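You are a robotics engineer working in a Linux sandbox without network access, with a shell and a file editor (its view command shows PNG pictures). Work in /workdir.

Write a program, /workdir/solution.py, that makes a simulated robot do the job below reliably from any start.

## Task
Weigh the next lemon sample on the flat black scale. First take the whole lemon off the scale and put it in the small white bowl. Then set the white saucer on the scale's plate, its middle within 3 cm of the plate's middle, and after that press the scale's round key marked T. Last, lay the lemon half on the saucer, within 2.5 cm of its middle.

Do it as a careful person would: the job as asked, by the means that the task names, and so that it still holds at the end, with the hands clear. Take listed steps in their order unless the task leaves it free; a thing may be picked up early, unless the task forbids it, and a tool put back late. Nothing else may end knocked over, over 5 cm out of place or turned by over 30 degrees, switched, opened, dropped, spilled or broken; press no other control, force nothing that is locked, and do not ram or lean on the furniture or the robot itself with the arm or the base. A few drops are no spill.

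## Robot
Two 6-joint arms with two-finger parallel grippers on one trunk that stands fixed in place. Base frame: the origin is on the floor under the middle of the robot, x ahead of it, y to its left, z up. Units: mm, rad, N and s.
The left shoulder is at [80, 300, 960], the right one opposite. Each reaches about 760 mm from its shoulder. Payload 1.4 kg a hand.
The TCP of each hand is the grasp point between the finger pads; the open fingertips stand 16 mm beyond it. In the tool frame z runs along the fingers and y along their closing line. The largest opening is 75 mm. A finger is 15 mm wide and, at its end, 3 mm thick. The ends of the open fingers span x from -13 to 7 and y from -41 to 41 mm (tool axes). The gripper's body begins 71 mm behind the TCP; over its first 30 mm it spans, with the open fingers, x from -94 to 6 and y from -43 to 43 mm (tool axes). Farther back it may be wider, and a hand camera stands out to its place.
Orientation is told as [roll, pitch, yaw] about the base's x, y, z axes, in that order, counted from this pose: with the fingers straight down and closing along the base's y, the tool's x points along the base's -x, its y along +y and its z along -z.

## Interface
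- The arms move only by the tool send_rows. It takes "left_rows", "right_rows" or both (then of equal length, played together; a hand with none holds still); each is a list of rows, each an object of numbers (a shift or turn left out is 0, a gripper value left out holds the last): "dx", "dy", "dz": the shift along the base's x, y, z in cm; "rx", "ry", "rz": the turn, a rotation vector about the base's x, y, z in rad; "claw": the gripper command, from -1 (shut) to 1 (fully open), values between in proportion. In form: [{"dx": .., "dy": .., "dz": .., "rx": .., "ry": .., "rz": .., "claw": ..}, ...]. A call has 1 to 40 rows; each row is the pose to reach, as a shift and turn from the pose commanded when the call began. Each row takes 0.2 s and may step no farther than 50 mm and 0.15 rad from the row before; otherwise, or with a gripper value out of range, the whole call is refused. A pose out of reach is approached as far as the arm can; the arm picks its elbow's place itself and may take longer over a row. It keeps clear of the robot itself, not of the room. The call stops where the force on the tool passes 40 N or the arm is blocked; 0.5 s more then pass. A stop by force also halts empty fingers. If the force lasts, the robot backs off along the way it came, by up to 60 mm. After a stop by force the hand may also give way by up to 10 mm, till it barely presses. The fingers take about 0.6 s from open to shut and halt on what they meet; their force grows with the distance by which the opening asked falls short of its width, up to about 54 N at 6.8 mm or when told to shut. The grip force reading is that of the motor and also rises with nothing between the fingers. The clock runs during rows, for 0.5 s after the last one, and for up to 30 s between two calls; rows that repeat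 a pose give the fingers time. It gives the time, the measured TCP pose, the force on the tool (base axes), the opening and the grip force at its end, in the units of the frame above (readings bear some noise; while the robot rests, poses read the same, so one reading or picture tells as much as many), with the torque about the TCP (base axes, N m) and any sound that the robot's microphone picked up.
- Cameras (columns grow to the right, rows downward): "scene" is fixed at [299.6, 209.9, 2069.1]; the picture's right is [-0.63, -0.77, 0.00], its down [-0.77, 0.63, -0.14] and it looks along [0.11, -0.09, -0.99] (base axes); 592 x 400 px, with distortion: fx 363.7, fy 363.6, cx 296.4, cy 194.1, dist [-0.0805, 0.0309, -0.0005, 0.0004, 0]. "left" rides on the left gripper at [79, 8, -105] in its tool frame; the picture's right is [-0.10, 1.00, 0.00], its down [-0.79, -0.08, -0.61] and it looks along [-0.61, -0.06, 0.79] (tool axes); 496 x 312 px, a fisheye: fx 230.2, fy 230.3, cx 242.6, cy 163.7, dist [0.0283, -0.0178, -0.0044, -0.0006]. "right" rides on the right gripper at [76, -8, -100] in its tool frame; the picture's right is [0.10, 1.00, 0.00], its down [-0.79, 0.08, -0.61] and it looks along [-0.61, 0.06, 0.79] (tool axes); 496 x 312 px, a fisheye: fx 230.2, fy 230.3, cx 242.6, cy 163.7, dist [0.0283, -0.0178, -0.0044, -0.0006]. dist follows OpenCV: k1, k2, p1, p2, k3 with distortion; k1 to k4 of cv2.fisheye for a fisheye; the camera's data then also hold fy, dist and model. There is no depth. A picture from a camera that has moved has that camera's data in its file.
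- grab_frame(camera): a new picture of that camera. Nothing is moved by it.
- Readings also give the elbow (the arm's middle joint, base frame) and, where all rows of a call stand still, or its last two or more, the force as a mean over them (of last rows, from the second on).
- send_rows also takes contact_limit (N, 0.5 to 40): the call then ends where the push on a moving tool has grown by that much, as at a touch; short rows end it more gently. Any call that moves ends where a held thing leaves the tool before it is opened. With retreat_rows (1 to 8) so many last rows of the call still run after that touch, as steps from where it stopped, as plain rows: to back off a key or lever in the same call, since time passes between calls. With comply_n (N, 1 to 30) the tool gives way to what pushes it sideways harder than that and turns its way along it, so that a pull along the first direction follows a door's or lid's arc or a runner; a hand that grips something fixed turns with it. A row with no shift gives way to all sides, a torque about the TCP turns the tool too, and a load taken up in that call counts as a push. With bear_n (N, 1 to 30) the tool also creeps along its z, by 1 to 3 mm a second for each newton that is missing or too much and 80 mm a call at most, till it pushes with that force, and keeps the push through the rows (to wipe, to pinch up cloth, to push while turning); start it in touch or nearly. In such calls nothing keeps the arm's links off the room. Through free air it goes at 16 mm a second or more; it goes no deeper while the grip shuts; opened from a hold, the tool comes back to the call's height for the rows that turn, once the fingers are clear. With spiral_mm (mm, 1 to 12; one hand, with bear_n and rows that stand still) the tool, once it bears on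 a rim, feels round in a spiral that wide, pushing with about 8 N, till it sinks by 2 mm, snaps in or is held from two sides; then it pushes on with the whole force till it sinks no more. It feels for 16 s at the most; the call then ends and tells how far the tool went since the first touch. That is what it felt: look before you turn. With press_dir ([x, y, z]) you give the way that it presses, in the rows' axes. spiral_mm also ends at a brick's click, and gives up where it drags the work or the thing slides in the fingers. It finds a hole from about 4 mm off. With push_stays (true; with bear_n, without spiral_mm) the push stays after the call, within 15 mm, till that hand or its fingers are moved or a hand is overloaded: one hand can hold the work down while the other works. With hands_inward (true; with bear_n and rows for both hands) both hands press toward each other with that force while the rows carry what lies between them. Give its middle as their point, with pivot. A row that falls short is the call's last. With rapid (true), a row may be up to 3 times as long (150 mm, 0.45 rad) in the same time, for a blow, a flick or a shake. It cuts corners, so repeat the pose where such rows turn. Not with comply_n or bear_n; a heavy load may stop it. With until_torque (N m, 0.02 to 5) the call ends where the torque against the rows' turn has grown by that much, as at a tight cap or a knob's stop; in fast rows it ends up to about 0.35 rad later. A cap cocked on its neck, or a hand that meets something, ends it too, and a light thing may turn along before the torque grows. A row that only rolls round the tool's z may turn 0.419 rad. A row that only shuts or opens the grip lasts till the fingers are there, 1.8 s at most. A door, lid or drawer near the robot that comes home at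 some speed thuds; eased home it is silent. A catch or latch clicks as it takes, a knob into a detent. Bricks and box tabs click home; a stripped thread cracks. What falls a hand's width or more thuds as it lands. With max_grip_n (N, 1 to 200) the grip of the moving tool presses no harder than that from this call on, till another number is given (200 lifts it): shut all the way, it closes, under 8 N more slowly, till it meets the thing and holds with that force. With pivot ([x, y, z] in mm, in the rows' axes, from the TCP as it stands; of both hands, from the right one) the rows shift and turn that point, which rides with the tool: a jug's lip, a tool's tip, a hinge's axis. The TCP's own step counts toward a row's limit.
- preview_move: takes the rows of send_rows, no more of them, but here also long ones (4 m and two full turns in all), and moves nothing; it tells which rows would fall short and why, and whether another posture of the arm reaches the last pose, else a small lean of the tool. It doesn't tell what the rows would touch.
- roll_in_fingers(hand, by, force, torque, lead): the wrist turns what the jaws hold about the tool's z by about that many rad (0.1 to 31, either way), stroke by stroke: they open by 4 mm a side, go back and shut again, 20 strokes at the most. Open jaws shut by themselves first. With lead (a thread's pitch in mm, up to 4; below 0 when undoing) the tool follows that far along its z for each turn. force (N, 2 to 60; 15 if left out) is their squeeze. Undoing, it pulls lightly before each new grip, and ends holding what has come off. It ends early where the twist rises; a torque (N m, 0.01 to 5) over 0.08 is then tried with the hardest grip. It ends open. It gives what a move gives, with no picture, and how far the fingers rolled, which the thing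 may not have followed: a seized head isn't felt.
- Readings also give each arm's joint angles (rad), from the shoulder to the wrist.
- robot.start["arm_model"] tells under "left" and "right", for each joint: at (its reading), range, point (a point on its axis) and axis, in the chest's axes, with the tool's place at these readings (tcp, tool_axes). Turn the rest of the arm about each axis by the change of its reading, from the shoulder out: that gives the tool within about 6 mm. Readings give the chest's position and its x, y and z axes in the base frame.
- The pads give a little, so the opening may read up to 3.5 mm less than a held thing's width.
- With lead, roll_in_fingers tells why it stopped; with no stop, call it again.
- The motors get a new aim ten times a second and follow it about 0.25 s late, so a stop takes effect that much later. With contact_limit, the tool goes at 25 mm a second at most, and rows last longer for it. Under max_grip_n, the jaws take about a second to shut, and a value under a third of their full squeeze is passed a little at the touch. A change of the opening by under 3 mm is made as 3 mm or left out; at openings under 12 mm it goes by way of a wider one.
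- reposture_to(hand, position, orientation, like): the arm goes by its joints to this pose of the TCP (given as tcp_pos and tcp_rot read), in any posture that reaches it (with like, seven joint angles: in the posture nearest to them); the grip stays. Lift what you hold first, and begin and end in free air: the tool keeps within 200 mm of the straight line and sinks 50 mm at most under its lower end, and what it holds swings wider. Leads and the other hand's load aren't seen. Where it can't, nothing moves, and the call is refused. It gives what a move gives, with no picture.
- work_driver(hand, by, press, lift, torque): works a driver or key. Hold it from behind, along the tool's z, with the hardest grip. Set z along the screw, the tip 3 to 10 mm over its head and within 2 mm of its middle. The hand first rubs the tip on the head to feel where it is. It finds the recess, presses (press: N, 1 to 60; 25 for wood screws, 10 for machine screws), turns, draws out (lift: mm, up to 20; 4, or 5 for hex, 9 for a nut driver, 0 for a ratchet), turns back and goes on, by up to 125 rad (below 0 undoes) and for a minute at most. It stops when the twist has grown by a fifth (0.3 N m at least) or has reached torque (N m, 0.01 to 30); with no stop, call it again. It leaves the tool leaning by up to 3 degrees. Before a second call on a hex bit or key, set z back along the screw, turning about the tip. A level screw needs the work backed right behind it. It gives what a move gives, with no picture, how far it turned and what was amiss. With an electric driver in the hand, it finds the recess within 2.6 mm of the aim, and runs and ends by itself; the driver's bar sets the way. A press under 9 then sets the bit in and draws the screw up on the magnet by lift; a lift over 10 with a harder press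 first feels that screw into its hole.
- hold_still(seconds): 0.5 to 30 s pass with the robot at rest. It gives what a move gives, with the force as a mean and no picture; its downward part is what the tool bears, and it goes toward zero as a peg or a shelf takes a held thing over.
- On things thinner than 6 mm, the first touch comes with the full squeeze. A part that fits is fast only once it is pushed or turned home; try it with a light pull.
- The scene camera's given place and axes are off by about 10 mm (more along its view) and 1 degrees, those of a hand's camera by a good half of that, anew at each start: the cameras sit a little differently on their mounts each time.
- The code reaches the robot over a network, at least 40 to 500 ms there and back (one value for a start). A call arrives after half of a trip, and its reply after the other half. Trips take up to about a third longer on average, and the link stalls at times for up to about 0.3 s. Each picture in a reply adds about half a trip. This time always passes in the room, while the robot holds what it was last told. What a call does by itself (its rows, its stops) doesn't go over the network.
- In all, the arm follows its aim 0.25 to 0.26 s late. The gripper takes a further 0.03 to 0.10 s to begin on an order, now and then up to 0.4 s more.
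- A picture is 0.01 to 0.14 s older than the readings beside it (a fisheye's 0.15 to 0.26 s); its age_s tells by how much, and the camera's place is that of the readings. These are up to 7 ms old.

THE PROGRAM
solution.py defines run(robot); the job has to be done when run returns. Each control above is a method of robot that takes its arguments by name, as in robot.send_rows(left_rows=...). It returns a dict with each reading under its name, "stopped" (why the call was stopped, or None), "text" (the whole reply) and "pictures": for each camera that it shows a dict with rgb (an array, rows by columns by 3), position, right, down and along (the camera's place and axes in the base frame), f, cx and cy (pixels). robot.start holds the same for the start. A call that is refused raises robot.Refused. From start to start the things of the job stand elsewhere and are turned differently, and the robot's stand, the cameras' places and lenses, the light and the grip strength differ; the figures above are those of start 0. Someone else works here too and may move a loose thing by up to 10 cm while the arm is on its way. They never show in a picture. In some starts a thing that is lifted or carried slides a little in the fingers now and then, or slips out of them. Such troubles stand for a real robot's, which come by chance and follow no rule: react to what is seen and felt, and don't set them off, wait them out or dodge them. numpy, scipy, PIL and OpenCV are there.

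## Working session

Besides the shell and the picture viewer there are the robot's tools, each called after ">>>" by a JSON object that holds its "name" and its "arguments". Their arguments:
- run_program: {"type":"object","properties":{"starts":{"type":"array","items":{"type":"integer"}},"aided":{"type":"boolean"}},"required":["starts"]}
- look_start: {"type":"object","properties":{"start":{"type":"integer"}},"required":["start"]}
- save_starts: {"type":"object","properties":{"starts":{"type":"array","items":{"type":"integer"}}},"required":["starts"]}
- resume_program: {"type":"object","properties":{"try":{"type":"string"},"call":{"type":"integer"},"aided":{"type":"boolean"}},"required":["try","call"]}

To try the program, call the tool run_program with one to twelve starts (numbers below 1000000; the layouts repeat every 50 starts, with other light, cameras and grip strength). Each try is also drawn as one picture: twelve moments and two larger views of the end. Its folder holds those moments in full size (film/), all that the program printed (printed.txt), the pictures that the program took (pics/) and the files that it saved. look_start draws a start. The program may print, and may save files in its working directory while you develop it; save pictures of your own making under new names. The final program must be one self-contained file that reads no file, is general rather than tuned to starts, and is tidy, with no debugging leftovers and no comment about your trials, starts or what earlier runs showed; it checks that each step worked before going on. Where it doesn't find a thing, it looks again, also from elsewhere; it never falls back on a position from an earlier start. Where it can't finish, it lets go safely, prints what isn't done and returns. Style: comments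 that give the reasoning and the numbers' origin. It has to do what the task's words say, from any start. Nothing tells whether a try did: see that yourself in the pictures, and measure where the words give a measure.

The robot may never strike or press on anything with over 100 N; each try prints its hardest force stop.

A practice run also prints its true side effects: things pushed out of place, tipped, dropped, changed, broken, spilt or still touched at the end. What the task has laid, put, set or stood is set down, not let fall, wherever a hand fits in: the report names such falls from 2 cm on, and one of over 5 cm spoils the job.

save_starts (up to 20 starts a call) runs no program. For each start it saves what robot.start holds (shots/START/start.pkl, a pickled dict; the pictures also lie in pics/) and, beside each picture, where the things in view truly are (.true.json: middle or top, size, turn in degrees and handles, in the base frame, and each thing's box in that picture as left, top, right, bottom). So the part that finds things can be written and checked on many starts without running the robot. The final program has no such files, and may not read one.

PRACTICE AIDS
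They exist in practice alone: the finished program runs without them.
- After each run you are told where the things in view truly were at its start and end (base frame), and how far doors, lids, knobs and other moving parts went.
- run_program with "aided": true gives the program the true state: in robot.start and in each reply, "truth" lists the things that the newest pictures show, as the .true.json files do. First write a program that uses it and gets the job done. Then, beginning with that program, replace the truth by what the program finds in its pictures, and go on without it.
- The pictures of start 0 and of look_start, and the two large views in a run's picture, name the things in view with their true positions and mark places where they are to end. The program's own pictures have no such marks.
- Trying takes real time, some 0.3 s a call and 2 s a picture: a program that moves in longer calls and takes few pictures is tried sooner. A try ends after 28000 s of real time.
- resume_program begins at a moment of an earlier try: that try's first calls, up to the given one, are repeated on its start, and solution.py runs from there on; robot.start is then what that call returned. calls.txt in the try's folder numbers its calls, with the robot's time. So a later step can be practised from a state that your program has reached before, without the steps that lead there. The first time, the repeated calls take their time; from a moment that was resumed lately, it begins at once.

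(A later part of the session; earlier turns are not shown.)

```bash
cd /workdir && cat dev/t34c.py; cut -c1-260 runs/017_start34/trace.txt | head -150
```

```text
import pickle,sys,glob,numpy as np
exec(''.join(open(p).read() for p in sorted(glob.glob('src/p[1-3]*.py'))))
np.set_printoptions(precision=3,suppress=True,linewidth=220)
d=sys.argv[1]
start,log=pickle.load(open(d+'/log.pkl','rb'))
snaps=pickle.load(open(d+'/snaps.pkl','rb'))
W=World.__new__(World); W.__dict__=pickle.loads(snaps[-1]['world'])
for h in HANDS: print(h,np.degrees(W.state[W.slot[h]][:6]),W.state[W.slot[h]][6:])
h='right'; aim=read_pose(start,h)
for i,(k,a,r) in enumerate(log):
    if k!='rows' or h+'_rows' not in a: continue
    rows=a[h+'_rows']; poses=[changed(aim,np.array([w[c] for c in('dx','dy','dz','rx','ry','rz')])*[10,10,10,1,1,1]) for w in rows]
    q=np.array([inverse(h,*p) for p in poses]); m=read_pose(r,h); qm=inverse(h,*m); true=W.tool(h,qm)
    e=pose_change(poses[-1],true); e2=pose_change(poses[-1],m)
    print(i,'%.1f'%r['t'],(r['stopped'] or '')[15:58].ljust(43),'cmd-true %.0f mm %.1f deg'%(np.linalg.norm(e[:3]),np.degrees(np.linalg.norm(e[3:]))),'cmd-read %.0f'%np.linalg.norm(e2[:3]),'elbow cmd min %.3f end %.3f read %.3f'%(q[:,2].min(),q[-1,2],qm[2]),'meanF %.0f'%np.linalg.norm(r.get(h+'_mean force',0)))
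    aim=m if r['stopped'] else poses[-1]
[  0.0] PREPARE  
[  0.0]   search scene saucer True [491.6 249.6 925.4]
[  0.0]   search scene bowl True [ 667.5 -223.   929.9]
[  0.0]   search scene lemon True [617.  -11.7 958.8]
[  0.0]   search scene half True [ 499.  -255.9  951.4]
[  0.0]   search scene scale True [513.4  -5.  938. ]
[  0.0]   view 0 scene saucer:s(100,100)[-14.3  -7.2   3.2] bowl:s(100,100)[-14.2  -2.3   8.9] lemon:s(100,96)[-10.2  -2.5  -8. ] half:s(100,100)[-13.1  -2.9  12.5] scale:s(100,100)[-11.7  -5.   -0. ]
[  5.0]   travel left [ 260.  300. 1040.] err [-0.1 -1.5  0.3]
[  8.4]   travel right [ 260. -300. 1040.] err [-1.8 -1.2  0.7]
[ 12.9]   travel left [ 325.5  121.4 1115. ] err [ 0.4  1.7 -3.5]
[ 12.9]   calibrate left True support 0.95 [  8.6  -6.9 -10.6]
[ 12.9]   view 1 left saucer:s(36,95)[-5.6 -4.3 -5.1] bowl:s(100,89)[-8.8 -2.1  3.6] lemon:s(100,91)[-7.5 -3.  -1.6] half:s(100,100)[-7.7 -2.   5.3] scale:s(100,98)[-6.3 -4.6  0. ]
[ 17.7]   travel left [ 260.  300. 1040.] err [ 1.5 -0.8 -1.2]
[ 22.1]   travel right [ 329.  -126.7 1115. ] err [ 1.2  1.1 -3.6]
[ 22.1]   calibrate right False support 0.67 [4.3 4.1 2.4]
[ 25.1]   travel right [ 372.1 -229.2 1115. ] err [-1.8  2.9  3.7]
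[ 25.1]   calibrate right True support 1.00 [4.4 4.5 1.7]
[ 25.1]   view 2 right saucer:s(100,100)[-4.4 -4.  -4.5] bowl:s(100,71)[-4.5 -1.1  5. ] lemon:s(100,68)[-4.2 -2.3 -1. ] half:s(100,100)[-3.2 -2.4  5.2] scale:s(100,96)[-2.7 -4.3  0. ]
[ 29.1]   travel right [ 260. -300. 1040.] err [ 0.9 -2.4 -2.5]
[ 29.1] SURVEY  
[ 29.1]   view 3 scene saucer:s(100,100)[-4.3 -4.3 -4.5] bowl:s(100,100)[-4.6 -1.   5.3] lemon:s(100,96)[-4.9 -2.3 -0.7] half:s(100,100)[-3.2 -2.   5. ] scale:s(100,100)[-3.  -4.2  0. ]
[ 29.1] PICK RIGHT LEMON c1.1 [622.1 -12.4 963.7] tilt57 side33 roll-39 spare22
[ 42.3]   travel right [ 589.8  -80.7 1012.7] err [ 0.6 -0.3  6.3]
[ 42.3]   view 4 right saucer:s(100,100)[-3.8 -3.2 -3.6] bowl:h half:h scale:U(100,82)[-2.3 -3.2  0. ] lemon:s(100,80)[-3.6 -0.9 -0.5]
[ 45.5]   glide right [607.3 -45.2 988.4] err [-1.1  0.5 -0.6] [-0.   0.2  0.2] F [-5.8, -3.6, -1.9]
[ 45.5]   view 5 right saucer:s(95,100)[-3.7 -2.3 -1.8] bowl:h half:h scale:s(100,95)[-1.8 -2.1  0. ] lemon:s(100,77)[-4.2  0.2 -0.2]
[ 47.8]   glide right [616.4 -23.6 974. ] err [1.2 0.1 2.8] [-0.2 -0.3  0.3] F [-6.2, -3.5, -1.3]
[ 47.8]   view 6 right saucer:s(86,100)[-3.7 -2.  -1.1] bowl:h half:h scale:s(100,93)[-1.8 -1.7  0. ] lemon:s(100,70)[-3.7  1.  -0. ]
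[ 50.0]   glide right [623.3  -9.2 964.4] err [1.6 0.1 1.1] [ 0.5 -0.2 -0.4] F [6.2, 1.8, 2.3]
[ 50.0]   search right lemon False 
[ 50.0]   view 7 right saucer:s(84,87)[-3.8 -2.  -0.7] bowl:h half:h scale:s(100,96)[-1.9 -1.4  0. ] lemon:U(100,57)[-3.9  1.1 -0.1]
[ 50.0]   view 8 scene lemon:h
[ 54.3]   fingers right 0 -> 54.0 force 23.1
[ 59.7]   !! stopped in row 7 (right hand): the arm was blocked; the commanded pose is now the measured one ['stopped in row 7 (right hand): the arm was blocked; the commanded pose is now the measured one']
[ 59.7] SETBACK the right arm was stopped: stopped in row 7 (right hand): the arm was blocked; the commanded pose is now the measured one
[ 59.7] RECOVER  
[ 59.7] SURVEY  
[ 59.7]   view 9 scene saucer:s(100,100)[-3.8 -2.1 -0.7] bowl:s(100,100)[-2.4  1.   3.2] half:s(77,100)[-1.5 -0.3  2.1] scale:s(100,100)[-2.2 -1.5  0. ]
[ 59.7]      in hand lemon [-1.8  0.  -0.4] axis [-62.3  26.3  73.7] tilt 86.7
[ 59.7] PUT RIGHT LEMON 
[ 59.7]   plan put c2.2 [ 674.3 -219.2  967.1] tilt48 side-10 roll9 spare22 
[ 68.4]   travel right [ 674.3 -219.2 1017.1] err [-1.5  0.8 -3.5]
[ 68.4]   view 10 right saucer:h half:h scale:h lemon:s(59,76)[2.1 0.  1.7] bowl:s(100,80)[-1.1 -0.2  3. ]
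[ 68.4]      in hand lemon [-4.8  0.6  0.9] axis [-62.7  25.1  73.7] tilt 89.8
[ 68.4]   plan put c2.6 [ 672.7 -221.   965.7] tilt47 side-9 roll9 spare20 
[ 70.1]   glide right [ 672.7 -221.  1015.7] err [-1.   1.8  1.1] [-0.1  0.2  0. ] F [-0.4, 0.4, -1.7]
[ 70.1]   view 11 right saucer:h half:h scale:h lemon:s(59,85)[3.2 0.5 2.5] bowl:s(100,84)[-0.1 -0.3  3. ]
[ 70.1]      in hand lemon [-5.3  0.8  1.6] axis [-64.2  24.5  72.7] tilt 88.8
[ 70.1]   plan put c2.9 [ 672.8 -221.3  965.7] tilt47 side-9 roll9 spare20 
[ 72.9]   glide right [ 672.8 -221.3  975.7] err [ 1.6 -1.3  3. ] [ 0.7 -0.6 -0.2] F [-2.5, -0.5, -0.9]
[ 72.9]   view 12 right saucer:h half:h scale:h lemon:h(52,69) bowl:s(75,67)[-0.8 -0.4  2.6]
[ 72.9]      in hand lemon [-5.3  0.8  1.6] axis [-64.2  24.5  72.7] tilt 90.8
[ 72.9]   plan put c2.8 [ 672.1 -221.4  965.3] tilt47 side-9 roll9 spare21 
[ 72.9] LET_GO RIGHT LEMON 
[ 77.0]   fingers right 66 -> 65.8 force 0.0
[ 80.2]   glide right [ 647.3 -218.8 1020.1] err [ 2.5 -0.5 -0.6] [-0.1  0.2  0.2] F [1.6, -0.9, -1.7]
[ 86.0]   travel right [ 260. -300. 1040.] err [-3.1  2.6  1.4]
[ 86.0] SURVEY  
[ 86.0]   view 13 scene saucer:s(100,100)[-2.9 -1.4 -0.8] bowl:s(100,100)[0.6 1.7 3.1] lemon:s(98,100)[1.4 2.4 1. ] half:s(100,100)[0.5 0.7 2.1] scale:s(100,100)[-0.4 -0.7  0. ]
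[ 86.0] PICK RIGHT SAUCER c0.6 [493.7 184.5 942.3] tilt66 side30 roll-104 spare90
[ 98.7]   travel right [481.6 103.1 978.9] err [  7.2 -11.    2.6]
[ 98.7]   view 14 right bowl:h lemon:h half:h scale:s(66,97)[-0.9 -0.2  0. ] saucer:s(96,100)[-2.7 -0.2 -0.1]
[102.0]   glide right [487.3 144.9 960.9] err [-0.6  0.3 -0.7] [ 0.1 -0.  -0.1] F [-0.9, -2.5, 0.9]
[102.0]   view 15 right bowl:h lemon:h half:h scale:h saucer:s(93,100)[-3.8  1.4  0.2]
[104.4]   glide right [489.8 170.9 950.2] err [-0.6 -0.6 -1.8] [ 0.1 -0.   0.1] F [-2.9, -3.9, 0.7]
[104.4]   view 16 right bowl:h lemon:h half:h scale:h saucer:s(91,100)[-4.3  2.3  0.3]
[106.5]   glide right [491.7 188.  942.9] err [-0.3 -0.1  1.3] [-0.  -0.3  0.1] F [-3.2, -4.7, 0.0]
[106.5]   view 17 right bowl:h lemon:h half:h scale:h saucer:s(89,94)[-4.4  2.7  0.3]
[108.2]   fingers right 0 -> 1.7 force 50.7
[110.7]   !! stopped in row 7 (right hand): the arm was blocked; the commanded pose is now the measured one ['stopped in row 7 (right hand): the arm was blocked; the commanded pose is now the measured one']
[114.2]   !! stopped in row 7 (right hand): the arm was blocked; the commanded pose is now the measured one ['stopped in row 7 (right hand): the arm was blocked; the commanded pose is now the measured one']
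[114.2] SETBACK the right arm was stopped: stopped in row 7 (right hand): the arm was blocked; the commanded pose is now the measured one
[114.2] RECOVER  
[114.2] SURVEY  
[114.2]   view 18 scene bowl:s(88,100)[0.2 2.2 1.6] lemon:s(100,100)[0.8 2.8 0.1] half:s(100,100)[-0.1  1.4  1. ] scale:s(100,100)[-0.8  0.1  0. ]
[114.2]      in hand saucer [-1.6 -2.5 76.1] axis [ -0.  -94.  -34.2] tilt 5.3
[114.2] PUT RIGHT SAUCER 
[114.2]   plan put c0.2 [570.3 -42.5 963.6] tilt69 side-1 roll-89 spare181 
[121.6]   !! stopped in row 25 (right hand): the arm was blocked; the commanded pose is now the measured one ['stopped in row 25 (right hand): the arm was blocked; the commanded pose is now the measured one']
[121.6] SETBACK the right arm was stopped: stopped in row 25 (right hand): the arm was blocked; the commanded pose is now the measured one
[121.6] RECOVER  
[121.6] SURVEY  
[121.6]   view 19 scene bowl:s(88,100)[-0.   2.3  1.7] lemon:s(98,100)[ 0.8  2.9 -0.6] half:s(100,100)[-0.2  1.6  1.1] scale:s(43,100)[-0.6 -0.1  0. ]
[121.6]      in hand saucer [-1.6 -2.5 76.1] axis [ -0.  -94.  -34.2] tilt 5.1
[121.6] PUT RIGHT SAUCER 
[121.6]   plan put c0.8 [556.8  -8.1 963.6] tilt69 side-41 roll-71 spare125 
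[126.7]   travel right [556.8  -8.1 985.6] err [ -2.2  -3.1 -15.7]
[126.7]   view 20 right bowl:h lemon:h half:h saucer:s(79,93)[-6.8 -1.   4.1] scale:s(75,93)[-1.7  0.8  0. ]
[126.7]      in hand saucer [-2.9 -7.1 76.2] axis [ -3.  -94.  -34.1] tilt 5.4
[126.7]   plan put c0.5 [554.1  -9.3 959.2] tilt69 side-41 roll-69 spare129 
[129.4]   !! stopped in row 7 (right hand): the arm was blocked; the commanded pose is now the measured one ['stopped in row 7 (right hand): the arm was blocked; the commanded pose is now the measured one']
[129.4] SETBACK the right arm was stopped: stopped in row 7 (right hand): the arm was blocked; the commanded pose is now the measured one
[129.4] RECOVER  
[129.4] SURVEY  
[129.4]   view 21 scene bowl:s(88,100)[-0.3  2.5  1.7] lemon:s(98,100)[ 0.8  3.  -1.3] half:s(100,100)[-0.3  1.8  1. ] scale:h
[129.4]      in hand saucer [-2.9 -7.1 76.2] axis [ -3.  -94.  -34.1] tilt 4.2
[129.4]   view 22 left scale:h
[129.4]      in hand saucer [-2.9 -7.1 76.2] axis [ -3.  -94.  -34.1] tilt 4.2
[129.4]   view 23 right scale:s(71,90)[-1.9  0.8  0. ]
[129.4]      in hand saucer [-2.9 -7.1 76.2] axis [ -3.  -94.  -34.1] tilt 4.2
[129.4] PUT RIGHT SAUCER 
[129.4]   plan put c2.0 [555.8  19.6 959.9] tilt69 side-63 roll-45 spare34 
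[134.4]   travel right [555.8  19.6 981.9] err [ 0.7  1.4 -3.9]
[134.4]   view 24 right bowl:h lemon:h half:h saucer:s(79,93)[-7.3 -0.4  1.8] scale:s(100,100)[-3.4  0.6  0. ]
[134.4]      in hand saucer [-3.  -7.1 77.1] axis [ -2.9 -94.  -34. ] tilt 2.7
[134.4]   plan put c1.1 [553.5  18.6 958.5] tilt70 side-64 roll-45 spare40 
[136.8]   !! stopped in row 6 (right hand): the arm was blocked; the commanded pose is now the measured one ['stopped in row 6 (right hand): the arm was blocked; the commanded pose is now the measured one']
[136.8] SETBACK the right arm was stopped: stopped in row 6 (right hand): the arm was blocked; the commanded pose is now the measured one
[136.8] RECOVER  
[136.8] SURVEY  
[136.8]   view 25 scene bowl:s(88,98)[-0.6  2.6  1.7] lemon:s(98,100)[ 0.9  3.1 -1.9] half:s(100,100)[-0.4  1.9  1.2] scale:s(68,100)[-1.6  0.4  0. ]
[136.8]      in hand saucer [-3.  -7.1 77.1] axis [ -2.9 -94.  -34. ] tilt 3.6
[136.8] PUT RIGHT SAUCER 
[136.8]   plan put c2.3 [590.5 -64.8 960.2] tilt69 side33 roll-104 spare160 
[146.0]   travel right [590.5 -64.8 982.2] err [ -4.1  -4.5 -12.3]
[146.0]   search right scale False 
[146.0]   view 26 right bowl:h lemon:h half:h saucer:s(79,98)[-4.4 -3.7  2.6] scale:h
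[146.0]      in hand saucer [-3.1 -7.6 77.4] axis [ -2.4 -94.1 -33.8] tilt 4.2
[146.0]   view 27 scene scale:s(100,100)
[146.0]      in hand saucer [-3.1 -7.6 77.4] axis [ -2.4 -94.1 -33.8] tilt 4.2
[146.0]   plan put c0.3 [590.4 -65.5 958. ] tilt70 side33 roll-103 spare162 
[153.2]   !! stopped in row 8 (right hand): the arm was blocked; the commanded pose is now the measured one ['stopped in row 8 (right hand): the arm was blocked; the commanded pose is now the measured one']
[153.2] SETBACK the right arm was stopped: stopped in row 8 (right hand): the arm was blocked; the commanded pose is now the measured one
[153.2] RECOVER  
[153.2] SURVEY  
[153.2]   view 28 scene bowl:s(88,92)[-0.7  2.7  1.8] lemon:s(100,96)[ 1.1  3.1 -2.5] half:s(77,100)[-0.4  1.8  1.2] scale:s(100,100)
[153.2]      in hand saucer [-3.1 -7.6 77.4] axis [ -2.4 -94.1 -33.8] tilt 3.1
[153.2] PUT RIGHT SAUCER 
[153.2]   plan put c4.0 [558.6 -29.  959.7] tilt69 side-22 roll-80 spare169 
[159.4]   !! stopped in row 19 (right hand): the arm was blocked; the commanded pose is now the measured one ['stopped in row 19 (right hand): the arm was blocked; the commanded pose is now the measured one']
[159.4]   travel right [558.6 -29.  981.7] err [ -3.4  -2.7 -14.9]
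[159.4]   view 29 right bowl:h lemon:h half:h saucer:s(79,100)[-4.6 -0.9  2.5] scale:s(41,91)[-1.8  0.6  0.1]
[159.4]      in hand saucer [-3.1 -9.7 77.9] axis [ -2.  -92.9 -37. ] tilt 5.2
[159.4]   plan put c0.2 [557.3 -29.  958.7] tilt68 side-22 roll-80 spare168 
[163.2]   !! stopped in row 8 (right hand): the arm was blocked; the commanded pose is now the measured one ['stopped in row 8 (right hand): the arm was blocked; the commanded pose is now the measured one']
[163.2] SETBACK the right arm was stopped: stopped in row 8 (right hand): the arm was blocked; the commanded pose is now the measured one
[163.2] RECOVER  
[163.2] SURVEY  
[163.2]   view 30 scene bowl:s(88,100)[-1.   2.8  1.8] lemon:s(98,100)[ 1.   3.2 -3.1] half:s(100,100)[-0.6  2.2  1.2] scale:h
[163.2]      in hand saucer [-3.1 -9.7 77.9] axis [ -2.  -92.9 -37. ] tilt 3.0
[163.2]   search left scale False 
[163.2]   view 31 left scale:M(79,80)[-1.9  0.7  0.1]
[163.2]      in hand saucer [-3.1 -9.7 77.9] axis [ -2.  -92.9 -37. ] tilt 3.0
[163.2]   view 32 right scale:s(46,92)[-2.   0.8  0.1]
[163.2]      in hand saucer [-3.1 -9.7 77.9] axis [ -2.  -92.9 -37. ] tilt 3.0
[163.2] PUT RIGHT SAUCER 
[163.2]   plan put c5.1 [589.3 -65.7 957.8] tilt69 side33 roll-104 spare162 
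[169.3]   travel right [589.3 -65.7 979.8] err [ -5.8  -3.3 -15.5]
[169.3]   search right scale False 
[169.3]   view 33 right bowl:h lemon:h half:h saucer:s(79,93)[-3.9 -2.9  1.2] scale:h
```

```bash
cd /workdir && sed -i 's/print(i,/print(i,len(rows),/' dev/t34c.py && python3 dev/t34c.py runs/017_start34 | cut -c1-170 | sed -n 1,75p
```

```text
left [-0.307  0.325  0.03   1.082  0.691  2.859] [ 0.827 -2.781 -0.861]
right [-0.414  0.372  1.155  9.314  2.56  -1.976] [37.379 -4.709 -4.857]
1 14 8.4                                             cmd-true 15 mm 11.3 deg cmd-read 2 elbow cmd min 1.603 end 1.922 read 1.915 meanF 3
5 19 22.1                                             cmd-true 46 mm 11.2 deg cmd-read 3 elbow cmd min 1.869 end 1.889 read 1.882 meanF 3
7 10 25.1                                             cmd-true 46 mm 11.7 deg cmd-read 3 elbow cmd min 1.896 end 2.034 read 2.026 meanF 4
9 15 29.1                                             cmd-true 20 mm 10.5 deg cmd-read 2 elbow cmd min 1.925 end 1.941 read 1.940 meanF 1
11 31 42.3                                             cmd-true 40 mm 9.4 deg cmd-read 5 elbow cmd min 1.276 end 1.276 read 1.289 meanF 4
13 12 45.5                                             cmd-true 41 mm 9.6 deg cmd-read 4 elbow cmd min 1.182 end 1.182 read 1.194 meanF 8
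15 8 47.8                                             cmd-true 40 mm 9.6 deg cmd-read 6 elbow cmd min 1.113 end 1.113 read 1.105 meanF 8
17 7 50.0                                             cmd-true 40 mm 9.2 deg cmd-read 8 elbow cmd min 1.066 end 1.066 read 1.063 meanF 4
20 4 54.3                                             cmd-true 42 mm 9.4 deg cmd-read 6 elbow cmd min 1.066 end 1.066 read 1.065 meanF 3
21 12 57.3                                             cmd-true 67 mm 12.3 deg cmd-read 22 elbow cmd min 0.975 end 0.975 read 0.983 meanF 7
22 7 59.7 7 (right hand): the arm was blocked; the co cmd-true 79 mm 14.5 deg cmd-read 33 elbow cmd min 0.966 end 0.966 read 0.986 meanF 6
24 33 68.4                                             cmd-true 46 mm 12.2 deg cmd-read 4 elbow cmd min 0.975 end 0.975 read 0.964 meanF 2
26 5 70.1                                             cmd-true 55 mm 13.2 deg cmd-read 10 elbow cmd min 0.973 end 0.973 read 0.954 meanF 2
28 10 72.9                                             cmd-true 38 mm 11.5 deg cmd-read 7 elbow cmd min 0.989 end 1.062 read 1.032 meanF 1
30 9 75.6                                             cmd-true 52 mm 12.5 deg cmd-read 8 elbow cmd min 1.064 end 1.103 read 1.085 meanF 9
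31 4 77.0                                             cmd-true 47 mm 11.3 deg cmd-read 4 elbow cmd min 1.103 end 1.103 read 1.087 meanF 9
32 13 80.2                                             cmd-true 51 mm 11.8 deg cmd-read 8 elbow cmd min 1.059 end 1.059 read 1.033 meanF 3
33 26 86.0                                             cmd-true 14 mm 9.8 deg cmd-read 10 elbow cmd min 1.079 end 1.969 read 1.937 meanF 3
35 40 95.1                                             cmd-true 48 mm 9.8 deg cmd-read 7 elbow cmd min 1.969 end 2.015 read 2.000 meanF 0
36 15 98.7                                             cmd-true 44 mm 9.6 deg cmd-read 12 elbow cmd min 1.856 end 1.856 read 1.829 meanF 6
38 13 102.0                                             cmd-true 49 mm 9.8 deg cmd-read 11 elbow cmd min 1.772 end 1.772 read 1.750 meanF 4
40 8 104.4                                             cmd-true 50 mm 9.3 deg cmd-read 12 elbow cmd min 1.670 end 1.670 read 1.655 meanF 8
42 7 106.5                                             cmd-true 49 mm 9.3 deg cmd-read 14 elbow cmd min 1.593 end 1.593 read 1.579 meanF 8
44 4 108.2                                             cmd-true 52 mm 9.6 deg cmd-read 11 elbow cmd min 1.593 end 1.593 read 1.581 meanF 6
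45 7 110.7 7 (right hand): the arm was blocked; the co cmd-true 77 mm 12.4 deg cmd-read 19 elbow cmd min 1.559 end 1.559 read 1.551 meanF 4
46 7 114.2 7 (right hand): the arm was blocked; the co cmd-true 86 mm 13.6 deg cmd-read 29 elbow cmd min 1.542 end 1.542 read 1.550 meanF 5
48 25 121.6 25 (right hand): the arm was blocked; the c cmd-true 76 mm 15.6 deg cmd-read 23 elbow cmd min 1.562 end 2.041 read 2.061 meanF 5
50 16 126.7                                             cmd-true 66 mm 16.2 deg cmd-read 15 elbow cmd min 1.709 end 1.709 read 1.725 meanF 5
52 7 129.4 7 (right hand): the arm was blocked; the co cmd-true 84 mm 19.5 deg cmd-read 36 elbow cmd min 1.722 end 1.736 read 1.746 meanF 5
56 14 134.4                                             cmd-true 48 mm 13.2 deg cmd-read 2 elbow cmd min 1.017 end 1.017 read 1.040 meanF 12
58 6 136.8 6 (right hand): the arm was blocked; the co cmd-true 65 mm 17.0 deg cmd-read 25 elbow cmd min 1.036 end 1.077 read 1.077 meanF 9
60 36 146.0                                             cmd-true 61 mm 13.2 deg cmd-read 8 elbow cmd min 1.084 end 1.983 read 1.988 meanF 2
63 8 153.2 8 (right hand): the arm was blocked; the co cmd-true 82 mm 17.2 deg cmd-read 31 elbow cmd min 1.968 end 1.968 read 1.994 meanF 5
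65 19 159.4 19 (right hand): the arm was blocked; the c cmd-true 69 mm 16.9 deg cmd-read 15 elbow cmd min 1.966 end 1.966 read 1.976 meanF 3
67 8 163.2 8 (right hand): the arm was blocked; the co cmd-true 79 mm 15.4 deg cmd-read 25 elbow cmd min 1.960 end 1.960 read 1.974 meanF 4
71 19 169.3                                             cmd-true 63 mm 12.4 deg cmd-read 11 elbow cmd min 1.966 end 1.988 read 2.001 meanF 4
74 7 175.5 7 (right hand): the arm was blocked; the co cmd-true 93 mm 17.7 deg cmd-read 42 elbow cmd min 1.951 end 1.951 read 1.975 meanF 3
76 36 184.6                                             cmd-true 47 mm 16.4 deg cmd-read 5 elbow cmd min 1.039 end 1.039 read 1.031 meanF 4
78 7 187.3 7 (right hand): the arm was blocked; the co cmd-true 61 mm 18.8 deg cmd-read 21 elbow cmd min 1.053 end 1.071 read 1.059 meanF 4
80 26 194.8 26 (right hand): the arm was blocked; the c cmd-true 69 mm 13.9 deg cmd-read 14 elbow cmd min 1.068 end 2.090 read 2.093 meanF 1
83 7 203.8 7 (right hand): the arm was blocked; the co cmd-true 76 mm 14.5 deg cmd-read 21 elbow cmd min 2.070 end 2.070 read 2.085 meanF 4
85 16 208.9                                             cmd-true 63 mm 15.3 deg cmd-read 12 elbow cmd min 1.698 end 1.698 read 1.718 meanF 8
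87 7 211.5 7 (right hand): the arm was blocked; the co cmd-true 84 mm 19.8 deg cmd-read 37 elbow cmd min 1.698 end 1.699 read 1.722 meanF 4
91 15 216.7                                             cmd-true 48 mm 13.9 deg cmd-read 3 elbow cmd min 1.010 end 1.010 read 1.005 meanF 10
93 5 218.4                                             cmd-true 49 mm 12.9 deg cmd-read 5 elbow cmd min 1.023 end 1.028 read 1.015 meanF 5
95 5 220.1                                             cmd-true 54 mm 14.3 deg cmd-read 13 elbow cmd min 1.037 end 1.064 read 1.059 meanF 9
97 8 222.5                                             cmd-true 42 mm 12.4 deg cmd-read 6 elbow cmd min 1.065 end 1.079 read 1.073 meanF 5
98 4 224.0                                             cmd-true 42 mm 12.3 deg cmd-read 6 elbow cmd min 1.079 end 1.079 read 1.074 meanF 2
99 13 227.2                                             cmd-true 48 mm 12.7 deg cmd-read 5 elbow cmd min 1.050 end 1.050 read 1.033 meanF 2
100 30 233.8                                             cmd-true 9 mm 10.5 deg cmd-read 12 elbow cmd min 1.066 end 1.946 read 1.883 meanF 3
102 25 239.7                                             cmd-true 30 mm 9.6 deg cmd-read 15 elbow cmd min 1.045 end 1.045 read 0.992 meanF 9
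104 9 242.2                                             cmd-true 31 mm 10.1 deg cmd-read 14 elbow cmd min 1.014 end 1.014 read 0.949 meanF 7
106 6 244.2                                             cmd-true 38 mm 12.1 deg cmd-read 3 elbow cmd min 1.039 end 1.114 read 1.035 meanF 8
107 5 245.7                                             cmd-true 38 mm 12.0 deg cmd-read 3 elbow cmd min 1.115 end 1.117 read 1.042 meanF 6
108 9 248.1                                             cmd-true 29 mm 10.5 deg cmd-read 14 elbow cmd min 1.122 end 1.213 read 1.139 meanF 8
109 13 251.3                                             cmd-true 30 mm 10.1 deg cmd-read 15 elbow cmd min 1.010 end 1.010 read 0.927 meanF 1
110 4 252.7                                             cmd-true 30 mm 10.1 deg cmd-read 15 elbow cmd min 1.010 end 1.010 read 0.927 meanF 1
112 25 258.4                                             cmd-true 10 mm 10.4 deg cmd-read 13 elbow cmd min 1.031 end 2.008 read 1.945 meanF 2
```

```bash
cd /workdir && sed -i "s/^h='right'; aim/h=(sys.argv[2:] or ['right'])[0]; aim/; s/'cmd-read %.0f'%np.linalg.norm(e2\[:3\])/'cmd-read',e2[:3].round(0),np.degrees(e2[3:]).round(1),'gap %.0f'%r[h+'_finger_gap']/; s/,'elbow cmd min %.3f end %.3f read %.3f'%(q\[:,2\].min(),q\[-1,2\],qm\[2\])//; s/\[15:58\].ljust(43)/[15:45].ljust(30)/" dev/t34c.py && python3 dev/t34c.py runs/017_start43 | cut -c1-170; python3 dev/t34c.py runs/017_start34 | cut -c1-170 | head -45; cat runs/016_start34/printed.txt | cut -c1-220 | head -60
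```

```text
left [ 1.177  0.031  0.473  3.824 -2.663 -2.305] [22.11   8.323  0.572]
right [ 0.224  0.111  0.085  2.164 -1.339  2.185] [14.88   6.307 -1.153]
2 24 16.1                                cmd-true 7 mm 3.1 deg cmd-read [ 1. -1.  0.] [ 0.   0.2 -0.1] gap 75 meanF 4
3 10 19.1                                cmd-true 11 mm 3.5 deg cmd-read [-2. -1.  1.] [ 0.1 -0.4 -0.2] gap 75 meanF 3
7 20 32.7                                cmd-true 13 mm 4.1 deg cmd-read [ 1.  1. -0.] [ 0.2 -0.4  0.7] gap 75 meanF 1
9 19 37.9                                cmd-true 9 mm 2.8 deg cmd-read [-1.  0. -2.] [ 0.1  0.7 -0.1] gap 75 meanF 2
11 32 49.7                                cmd-true 11 mm 4.5 deg cmd-read [ 0.  5. -3.] [-0.1 -0.1  0.6] gap 75 meanF 8
13 12 53.2                                cmd-true 10 mm 4.0 deg cmd-read [ 2.  3. -3.] [0.2 0.2 0.1] gap 75 meanF 8
15 8 55.9                                cmd-true 11 mm 4.0 deg cmd-read [ 1.  3. -3.] [-0.   0.  -0.1] gap 75 meanF 9
18 6 60.0                                cmd-true 11 mm 3.4 deg cmd-read [-1.  2. -6.] [-0.6  0.6 -0.2] gap 75 meanF 10
20 4 62.9                                cmd-true 12 mm 3.4 deg cmd-read [-2.  2. -6.] [-0.6  0.6 -0.1] gap 53 meanF 6
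21 12 66.0                                cmd-true 33 mm 6.6 deg cmd-read [-0.  3. 21.] [ 1.5 -2.3  0.5] gap 53 meanF 7
22 6 67.9                                cmd-true 40 mm 7.9 deg cmd-read [ 3.  1. 28.] [ 1.8 -3.5  0.5] gap 53 meanF 4
24 27 74.6                                cmd-true 16 mm 4.3 deg cmd-read [ 4. -4.  4.] [ 0.2 -0.9 -0.4] gap 53 meanF 12
26 6 76.9                                cmd-true 13 mm 4.7 deg cmd-read [3. 0. 2.] [-0.  -0.9  0.3] gap 53 meanF 7
28 10 80.0                                cmd-true 15 mm 4.9 deg cmd-read [5. 2. 6.] [-0.2 -1.3  0.2] gap 53 meanF 4
29 4 81.5                                cmd-true 14 mm 4.8 deg cmd-read [5. 2. 5.] [ 0.6 -1.2  0. ] gap 53 meanF 2
30 4 83.0                                cmd-true 8 mm 4.7 deg cmd-read [ 3.  4. -1.] [ 0.3 -0.8  0.6] gap 53 meanF 6
32 9 86.0                                cmd-true 17 mm 4.8 deg cmd-read [2. 2. 8.] [ 0.  -1.1  0.3] gap 53 meanF 10
33 4 87.7                                cmd-true 16 mm 4.5 deg cmd-read [-0.  2.  7.] [ 0.  -0.7  0.3] gap 66 meanF 4
34 13 91.0                                cmd-true 18 mm 4.5 deg cmd-read [-2. -1.  7.] [ 0.3 -0.7  0.2] gap 66 meanF 5
35 24 96.6                                cmd-true 11 mm 2.8 deg cmd-read [-5.  1. -1.] [ 0.1  0.6 -0.2] gap 75 meanF 3
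left [-0.307  0.325  0.03   1.082  0.691  2.859] [ 0.827 -2.781 -0.861]
right [-0.414  0.372  1.155  9.314  2.56  -1.976] [37.379 -4.709 -4.857]
1 14 8.4                                cmd-true 15 mm 11.3 deg cmd-read [ 1.  1. -1.] [ 0.1 -0.5 -0.1] gap 75 meanF 3
5 19 22.1                                cmd-true 46 mm 11.2 deg cmd-read [ 0.  3. -1.] [ 0.3 -0.2  0.7] gap 75 meanF 3
7 10 25.1                                cmd-true 46 mm 11.7 deg cmd-read [ 1. -2.  1.] [ 0.6 -0.4 -1. ] gap 75 meanF 4
9 15 29.1                                cmd-true 20 mm 10.5 deg cmd-read [-1. -1. -1.] [-0.   0.5 -0.4] gap 75 meanF 1
11 31 42.3                                cmd-true 40 mm 9.4 deg cmd-read [ 1.  4. -3.] [-0.1  0.   0.9] gap 75 meanF 4
13 12 45.5                                cmd-true 41 mm 9.6 deg cmd-read [ 2.  2. -3.] [-0.1  0.2 -0.1] gap 75 meanF 8
15 8 47.8                                cmd-true 40 mm 9.6 deg cmd-read [ 1.  2. -6.] [ 0.2  0.5 -0.4] gap 75 meanF 8
17 7 50.0                                cmd-true 40 mm 9.2 deg cmd-read [-1.  2. -7.] [-0.4  0.6 -0.1] gap 75 meanF 4
20 4 54.3                                cmd-true 42 mm 9.4 deg cmd-read [-0.  2. -6.] [-0.2  0.5 -0.1] gap 54 meanF 3
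21 12 57.3                                cmd-true 67 mm 12.3 deg cmd-read [-2.  3. 22.] [ 1.5 -2.2  0.5] gap 54 meanF 7
22 7 59.7 7 (right hand): the arm was bl cmd-true 79 mm 14.5 deg cmd-read [ 2.  3. 33.] [ 2.5 -4.1  0.9] gap 54 meanF 6
24 33 68.4                                cmd-true 46 mm 12.2 deg cmd-read [ 2. -3.  1.] [ 1.3 -0.5 -0.6] gap 54 meanF 2
26 5 70.1                                cmd-true 55 mm 13.2 deg cmd-read [ 1. -4. 10.] [ 1.9 -1.6 -0. ] gap 54 meanF 2
28 10 72.9                                cmd-true 38 mm 11.5 deg cmd-read [ 1. -2. -7.] [ 1.1 -0.  -0.1] gap 54 meanF 1
30 9 75.6                                cmd-true 52 mm 12.5 deg cmd-read [-0. -0.  8.] [ 0.8 -1.2  0.3] gap 54 meanF 9
31 4 77.0                                cmd-true 47 mm 11.3 deg cmd-read [-2. -2.  2.] [ 0.7 -0.   0.3] gap 66 meanF 9
32 13 80.2                                cmd-true 51 mm 11.8 deg cmd-read [-5. -1.  6.] [ 1.3 -0.2 -0.3] gap 66 meanF 3
33 26 86.0                                cmd-true 14 mm 9.8 deg cmd-read [-4. -2. -9.] [ 1.2  1.3 -0.3] gap 75 meanF 3
35 40 95.1                                cmd-true 48 mm 9.8 deg cmd-read [-1.  1. -7.] [-0.3  0.4 -0.7] gap 25 meanF 0
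36 15 98.7                                cmd-true 44 mm 9.6 deg cmd-read [ -1.   0. -11.] [-0.4  0.3 -1. ] gap 25 meanF 6
38 13 102.0                                cmd-true 49 mm 9.8 deg cmd-read [ -2.   1. -11.] [-0.4  0.7 -1.3] gap 25 meanF 4
40 8 104.4                                cmd-true 50 mm 9.3 deg cmd-read [ -2.   1. -12.] [-1.   1.2 -1.5] gap 25 meanF 8
42 7 106.5                                cmd-true 49 mm 9.3 deg cmd-read [ -2.   1. -14.] [-0.9  1.5 -1.6] gap 25 meanF 8
44 4 108.2                                cmd-true 52 mm 9.6 deg cmd-read [ -3.   2. -11.] [-0.5  1.  -1.1] gap 2 meanF 6
45 7 110.7 7 (right hand): the arm was bl cmd-true 77 mm 12.4 deg cmd-read [-3.  2. 18.] [ 1.6 -1.3 -1. ] gap 2 meanF 4
46 7 114.2 7 (right hand): the arm was bl cmd-true 86 mm 13.6 deg cmd-read [-1.  2. 29.] [ 2.4 -2.6  0.3] gap 2 meanF 5
48 25 121.6 25 (right hand): the arm was b cmd-true 76 mm 15.6 deg cmd-read [ 8. -1. 21.] [ 2.4 -3.8 -0.9] gap 1 meanF 5
50 16 126.7                                cmd-true 66 mm 16.2 deg cmd-read [ 1.  4. 15.] [ 2.8 -2.6 -0.9] gap 1 meanF 5
52 7 129.4 7 (right hand): the arm was bl cmd-true 84 mm 19.5 deg cmd-read [-1.  1. 36.] [ 5.2 -4.8 -1.3] gap 1 meanF 5
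56 14 134.4                                cmd-true 48 mm 13.2 deg cmd-read [-2. -0.  1.] [ 0.2 -0.2 -0.9] gap 1 meanF 12
58 6 136.8 6 (right hand): the arm was bl cmd-true 65 mm 17.0 deg cmd-read [-4. -3. 24.] [ 2.5 -3.1 -2. ] gap 1 meanF 9
60 36 146.0                                cmd-true 61 mm 13.2 deg cmd-read [2. 3. 7.] [-1.1 -4.1  1.8] gap 1 meanF 2
63 8 153.2 8 (right hand): the arm was bl cmd-true 82 mm 17.2 deg cmd-read [ 6.  4. 30.] [-0.2 -8.1  2. ] gap 1 meanF 5
65 19 159.4 19 (right hand): the arm was b cmd-true 69 mm 16.9 deg cmd-read [ 2.  3. 15.] [ 4.8 -2.1 -0.7] gap 1 meanF 3
67 8 163.2 8 (right hand): the arm was bl cmd-true 79 mm 15.4 deg cmd-read [ 1.  3. 24.] [ 2.5 -2.8  0.3] gap 1 meanF 4
71 19 169.3                                cmd-true 63 mm 12.4 deg cmd-read [ 4.  2. 11.] [ 0.3 -2.9  1. ] gap 1 meanF 4
74 7 175.5 7 (right hand): the arm was bl cmd-true 93 mm 17.7 deg cmd-read [ 6.  3. 42.] [ 1.9 -8.   1.2] gap 1 meanF 3
76 36 184.6                                cmd-true 47 mm 16.4 deg cmd-read [-4. -0. -3.] [ 3.7 -0.9 -1.4] gap 1 meanF 4
78 7 187.3 7 (right hand): the arm was bl cmd-true 61 mm 18.8 deg cmd-read [-5. -5. 20.] [ 4.8 -3.1 -2.5] gap 1 meanF 4
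80 26 194.8 26 (right hand): the arm was b cmd-true 69 mm 13.9 deg cmd-read [ 5.  2. 13.] [ 0.2 -3.6  1.2] gap 1 meanF 1
83 7 203.8 7 (right hand): the arm was bl cmd-true 76 mm 14.5 deg cmd-read [ 6.  1. 20.] [ 1.4 -3.6  0.5] gap 1 meanF 4
85 16 208.9                                cmd-true 63 mm 15.3 deg cmd-read [ 1.  4. 12.] [ 2.1 -1.9 -0.9] gap 1 meanF 8
87 7 211.5 7 (right hand): the arm was bl cmd-true 84 mm 19.8 deg cmd-read [ 2.  2. 37.] [ 5.1 -5.2 -1.8] gap 1 meanF 4
[0.  1.5 1. ] -> [-0.002  1.503  0.999] mean [-0.08, -0.61, -0.74] 
[0.55 0.9  0.75] -> [0.548 0.889 0.751] mean [0.64, -0.76, 1.1] 
[0.55 0.75 0.75] -> [0.55  0.741 0.743] mean [-8.36, 0.6, -6.33] 
[0.55 0.66 0.75] -> [0.552 0.647 0.755] mean [-8.27, 0.26, -6.2] 
[0.55 0.62 0.75] -> [0.553 0.595 0.758] mean [-4.02, 0.3, -4.12] 
[0.55 0.58 0.75] -> [0.541 0.566 0.746] mean [-3.93, 0.05, -3.66] 
[0.55 0.54 0.75] -> [0.58  0.562 0.782] mean None stopped in row 6 (right hand): the force on the tool passed 
[0.45 0.9  1.2 ] -> [0.421 0.904 1.199] mean [5.34, -0.13, 3.52] 
[0.45 0.75 1.2 ] -> [0.429 0.749 1.198] mean [-0.52, -0.21, -0.33] 
[0.45 0.66 1.2 ] -> [0.436 0.631 1.207] mean [-7.68, 0.37, -7.87] 
[0.45 0.62 1.2 ] -> [0.438 0.589 1.195] mean [-7.12, 0.72, -7.17] 
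[0.45 0.58 1.2 ] -> [0.455 0.544 1.215] mean [3.0, -0.6, 2.94] 
[0.45 0.54 1.2 ] -> [0.448 0.493 1.21 ] mean [4.46, -1.2, 3.97] 
[0.45 0.5  1.2 ] -> [0.485 0.519 1.203] mean [-25.15, 1.91, -33.15] stopped in row 7 (right hand): the force on the tool passed 
[0.6 0.9 0.2] -> [0.548 0.948 0.147] mean [-3.19, -0.09, 0.22] 
[0.6  0.75 0.2 ] -> [0.571 0.757 0.163] mean [-3.44, 0.65, -2.18] 
[0.6  0.66 0.2 ] -> [0.589 0.651 0.17 ] mean [-7.34, 0.12, -6.26] stopped in row 10 (right hand): the arm was blocked; the com
```

```bash
cd /workdir && grep -E "travel|glide|fingers|PICK|PUT|LET|TARE|!!" runs/017_start43/trace.txt | cut -c1-200 | head -70
```

```text
[  7.8]   glide left [ 309.   299.9 1010. ] err [-0.9  0.1 -2.4] [-0.   0.2  0.2] F [-3.3, -0.3, -1.7]
[ 10.6]   travel left [ 260.  300. 1040.] err [-1.2 -0.6  3.8]
[ 16.1]   glide right [ 306.3 -297.9 1010. ] err [-0.6  0.5 -0.7] [-0.   0.3  0.1] F [-2.8, -0.6, -2.7]
[ 19.1]   travel right [ 260. -300. 1040.] err [ 2.  -0.4  0.4]
[ 23.3]   travel left [ 345.5  155.4 1115. ] err [ 1.5 -0.2 -5. ]
[ 27.9]   travel left [ 260.  300. 1040.] err [ 1.9 -0.7  0.6]
[ 32.7]   travel right [ 307.1  -96.6 1115. ] err [-0.7 -0.5 -3.1]
[ 37.9]   travel right [ 260. -300. 1040.] err [ 0.6 -0.4  0.2]
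[ 37.9] PICK RIGHT LEMON c1.5 [599.8  51.5 967.6] tilt57 side29 roll-44 spare25
[ 49.7]   travel right [ 566.   -16.  1016.6] err [ 0.3 -0.2  5.1]
[ 53.2]   glide right [585.   19.8 989.2] err [-1.6  0.4 -0.9] [-0.4 -0.  -0.3] F [-5.4, -2.4, -1.4]
[ 55.9]   glide right [594.9  39.9 974.4] err [ 0.8  0.4 -0.4] [0.2 0.2 0.2] F [1.3, -0.4, 0.6]
[ 60.0]   glide right [601.2  53.3 964.5] err [ 0.2 -0.4  0.9] [0.3 0.  0.1] F [-7.4, -3.4, -1.8]
[ 62.9]   fingers right 0 -> 53.1 force 21.6
[ 67.9]   glide right [ 601.8   53.2 1015.8] err [-0.1 -1.1 -5.3] [-0.3  0.2 -0.1] F [-6.7, -4.2, -6.0]
[ 67.9] PUT RIGHT LEMON 
[ 74.6]   travel right [ 632.9 -267.8 1010. ] err [0.3 1.9 9.8]
[ 76.9]   glide right [ 633. -271. 1008.] err [ 1.1 -2.4 -1.7] [ 0.2 -0.1  0.1] F [-4.4, 0.8, -1.7]
[ 83.0]   glide right [ 632.9 -271.4  967.8] err [1.8 0.9 2.9] [-0.  -0.5  0.3] F [-4.0, -0.6, -1.5]
[ 83.0] LET_GO RIGHT LEMON 
[ 87.7]   fingers right 66 -> 66.0 force 0.1
[ 91.0]   glide right [ 612.7 -280.8 1009.7] err [0.5 1.8 2.5] [-0.1 -0.2  0.5] F [-2.4, 0.9, -2.2]
[ 96.6]   travel right [ 260. -300. 1040.] err [ 0.4 -0.5 -0.6]
[ 96.6] PICK LEFT SAUCER c0.3 [538.  349.8 944.2] tilt66 side-1 roll94 spare266
[105.0]   travel left [455.9 354.  980.8] err [ 0.3 -0.2  2.4]
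[108.5]   glide left [497.4 352.5 962.7] err [-0.3  0.3 -0.4] [-0.   0.4 -0.1] F [-3.9, 0.8, 0.0]
[111.2]   glide left [522.2 350.1 951.7] err [-0.6  0.7 -0.1] [ 0.2 -0.4  0.1] F [-3.6, 1.1, 1.0]
[116.6]   glide left [538.5 349.  944.4] err [-0.5 -1.8 -0.3] [-0.1  0.3  0.1] F [2.8, 0.7, 0.0]
[118.7]   fingers left 0 -> 1.4 force 56.0
[124.4]   glide left [537.8 347.5 965.7] err [-0.7 -0.1  0.3] [-0.   0.2 -0.4] F [1.1, -0.4, -3.2]
[124.4] PUT LEFT SAUCER 
[129.9]   travel left [539.5  91.3 978.7] err [ 0.8 -0.4 -0.3]
[132.0]   glide left [539.5  90.9 979.7] err [ 1.3 -0.4 -1.9] [ 0.2 -0.3 -0. ] F [-0.1, 0.6, -4.4]
[135.8]   glide left [539.4  90.3 967.7] err [-0.2  0.5 -0.5] [-0.1  0.4 -0.2] F [-0.8, 0.1, 1.1]
[135.8] LET_GO LEFT SAUCER 
[140.4]   fingers left 18 -> 18.4 force 0.1
[143.7]   glide left [489.  114.2 979.6] err [ 0.3 -0.7  0.2] [-0.1 -0.1  0.1] F [3.5, -1.0, -0.4]
[152.5]   travel left [ 260.  300. 1040.] err [-2.4  1.2  1.1]
[152.5] TARE  
[158.8]   travel left [ 500.8    8.4 1002.7] err [-0.9 -0.7 -3. ]
[161.3]   glide left [500.1   8.  982.6] err [-0.5 -2.3  1.7] [-0.2  0.1 -0. ] F [-3.9, 1.9, 0.2]
[165.3]   glide left [500.1   7.8 965.6] err [ 0.8 -1.4 -0.3] [-0.  -0.3  0.1] F [-0.5, 1.4, -1.9]
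[167.9]   !! None ['heard: click']
[179.2]   travel left [ 260.  300. 1040.] err [ 2.8 -0.2  3. ]
[179.2] PICK LEFT HALF c1.1 [ 454.1 -187.   939.1] tilt48 side-9 roll13 spare22
[187.1]   travel left [ 427.1 -125.8  999.4] err [-1.7  0.6 -1.6]
[190.4]   glide left [ 439.9 -156.7  969.6] err [-0.3  0.9 -0.4] [0.4 0.4 0.3] F [-4.5, 4.1, -0.7]
[193.1]   glide left [ 447.8 -175.2  951.5] err [ 1.7 -0.6  1.7] [-0.1 -0.4 -0. ] F [-5.2, 6.7, -1.7]
[197.2]   glide left [ 453.3 -187.8  939.4] err [-0.4 -0.4 -0.1] [ 0.  -0.2  0.2] F [-4.3, 7.1, -2.1]
[200.7]   fingers left 0 -> 50.8 force 16.3
[204.8]   glide left [ 454.1 -189.1  965.8] err [-1.1  0.2 -3.1] [ 0.2  0.2 -0.2] F [1.5, -2.0, -1.7]
[204.8] PUT LEFT HALF 
[211.0]   travel left [600.3  64.7 991.9] err [ 0.1 -0.2 11.5]
[213.8]   glide left [601.   65.5 991.9] err [ 1.3 -0.7  4.4] [-0.6 -0.8  0.3] F [-2.5, -0.5, 0.5]
[219.5]   glide left [600.8  66.4 974.2] err [0.5 1.2 1.1] [0.2 0.1 0.2] F [-1.1, -0.7, -3.1]
[219.5] LET_GO LEFT HALF 
[224.3]   fingers left 68 -> 67.9 force 0.0
[227.6]   glide left [ 581.6   84.7 1017.1] err [ 1.8  1.1 -2.7] [0.4 0.1 0.1] F [0.3, -0.6, -1.1]
[233.6]   travel left [ 260.  300. 1040.] err [-1.7  1.1  4.4]
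```

```bash
cd /workdir && for r in runs/015_start3[0136789] runs/015_start40 runs/017_start4*; do echo $r; grep -A1 -E "PUT" $r/trace.txt >/dev/null; awk '/PUT/{p=1;n=$0} p&&/travel/{print n, $0; p=0}' $r/trace.txt | sed 's/\[[^]]*\] PUT/PUT/' | cut -c1-150; done
```

```text
runs/015_start30
PUT RIGHT LEMON  [ 85.8]   travel right [ 616.9 -273.  1014.9] err [ 0.7 -0.9 -1.8]
PUT LEFT SAUCER  [134.2]   travel left [536.8  22.2 980.6] err [ 0.1  1.  -0.5]
PUT LEFT HALF  [210.8]   travel left [598.9   0.3 993. ] err [-0.1 -0.8  0.2]
runs/015_start31
PUT RIGHT LEMON  [ 87.1]   travel right [ 615.6 -291.7 1013.6] err [-0.6  1.2  1.5]
PUT LEFT SAUCER  [149.3]   travel left [565.4  26.9 980.7] err [-0.5 -1.6 -2.2]
PUT RIGHT HALF  [234.8]   travel right [622.5  -2.3 998.2] err [-1.8 -1.4  6.2]
runs/015_start33
PUT RIGHT LEMON  [ 63.5]   travel right [ 595.6 -223.9 1011.7] err [ 1.4  0.1 -4.3]
PUT LEFT SAUCER  [138.0]   travel left [530.7 -13.6 978.9] err [-1.4  1.1 -7.4]
PUT RIGHT HALF  [213.2]   travel right [588.7 -48.  999.8] err [0.2 0.1 1.2]
runs/015_start36
PUT RIGHT LEMON  [ 68.7]   travel right [ 587.5 -145.7 1011.6] err [-1.  -1.9 -0.6]
PUT LEFT SAUCER  [112.9]   travel left [520.9  62.4 981.3] err [-2.  -1.8  0.4]
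PUT LEFT HALF  [185.1]   travel left [583.5  55.  994.2] err [ 0.8 -0.4  2.7]
runs/015_start37
PUT RIGHT LEMON  [ 75.2]   travel right [ 596.5 -376.3 1012.2] err [-0.  -0.4  5.7]
PUT RIGHT SAUCER  [130.8]   travel right [ 578.7 -101.8  978.7] err [-0.5 -1.3  5.7]
PUT RIGHT HALF  [214.0]   travel right [640.9 -90.6 994.9] err [0.8 2.1 3.1]
runs/015_start38
PUT RIGHT LEMON  [ 72.4]   travel right [ 634.3 -321.9 1009. ] err [-2.2  0.6  2.9]
PUT LEFT SAUCER  [125.1]   travel left [538.2   5.1 981.6] err [ 0.3  0.5 -5.5]
PUT RIGHT HALF  [201.3]   travel right [593.7 -27.4 994.4] err [ 0.5 -0.2  3.6]
runs/015_start39
PUT RIGHT LEMON  [ 82.6]   travel right [ 514.9 -347.3 1014.3] err [-0.3 -1.2  2.6]
PUT LEFT SAUCER  [131.5]   travel left [485.3 -24.7 980.4] err [-0.  -0.4  2.5]
PUT RIGHT HALF  [206.6]   travel right [541.6 -49.7 993. ] err [ 1.2 -0.3  3.7]
runs/015_start40
PUT RIGHT LEMON  [ 80.5]   travel right [ 635.2 -343.  1021. ] err [-1.4  0.4  2.2]
PUT LEFT SAUCER  [146.0]   travel left [485.2  14.1 982.3] err [-2.7  0.9 -7.1]
PUT RIGHT HALF  [210.8]   travel right [548.1  -7.8 994.8] err [-2.2 -1.1  0.7]
runs/017_start43
PUT RIGHT LEMON  [ 74.6]   travel right [ 632.9 -267.8 1010. ] err [0.3 1.9 9.8]
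PUT LEFT SAUCER  [129.9]   travel left [539.5  91.3 978.7] err [ 0.8 -0.4 -0.3]
PUT LEFT HALF  [211.0]   travel left [600.3  64.7 991.9] err [ 0.1 -0.2 11.5]
runs/017_start45
PUT RIGHT LEMON  [ 82.5]   travel right [ 625.7 -343.1 1014.3] err [-0.6  0.3 -4.6]
PUT LEFT SAUCER  [135.4]   travel left [533.1   9.5 979.4] err [-0.2  0.5 -0.6]
PUT RIGHT HALF  [211.0]   travel right [591.4 -17.4 994.1] err [-0.8  0.5  2.5]
runs/017_start46
PUT RIGHT LEMON  [ 71.8]   travel right [ 652.3 -327.9 1015.3] err [-1.8  2.3 -1.2]
PUT RIGHT SAUCER  [121.5]   travel right [ 538.5 -130.   979.9] err [-1.8  1.4  4.5]
PUT RIGHT HALF  [210.2]   travel right [ 600.3 -114.2  996. ] err [-1.9  0.9  2.6]
runs/017_start47
PUT RIGHT LEMON  [ 67.7]   travel right [ 670.5 -267.2 1014.9] err [-1.6  1.3  7.5]
PUT LEFT SAUCER  [124.1]   travel left [569.2 -10.2 980.1] err [-0.3 -1.1 -3.2]
PUT RIGHT HALF  [221.7]   travel right [621.4 -48.5 992.9] err [-1.6  1.1  4. ]
```

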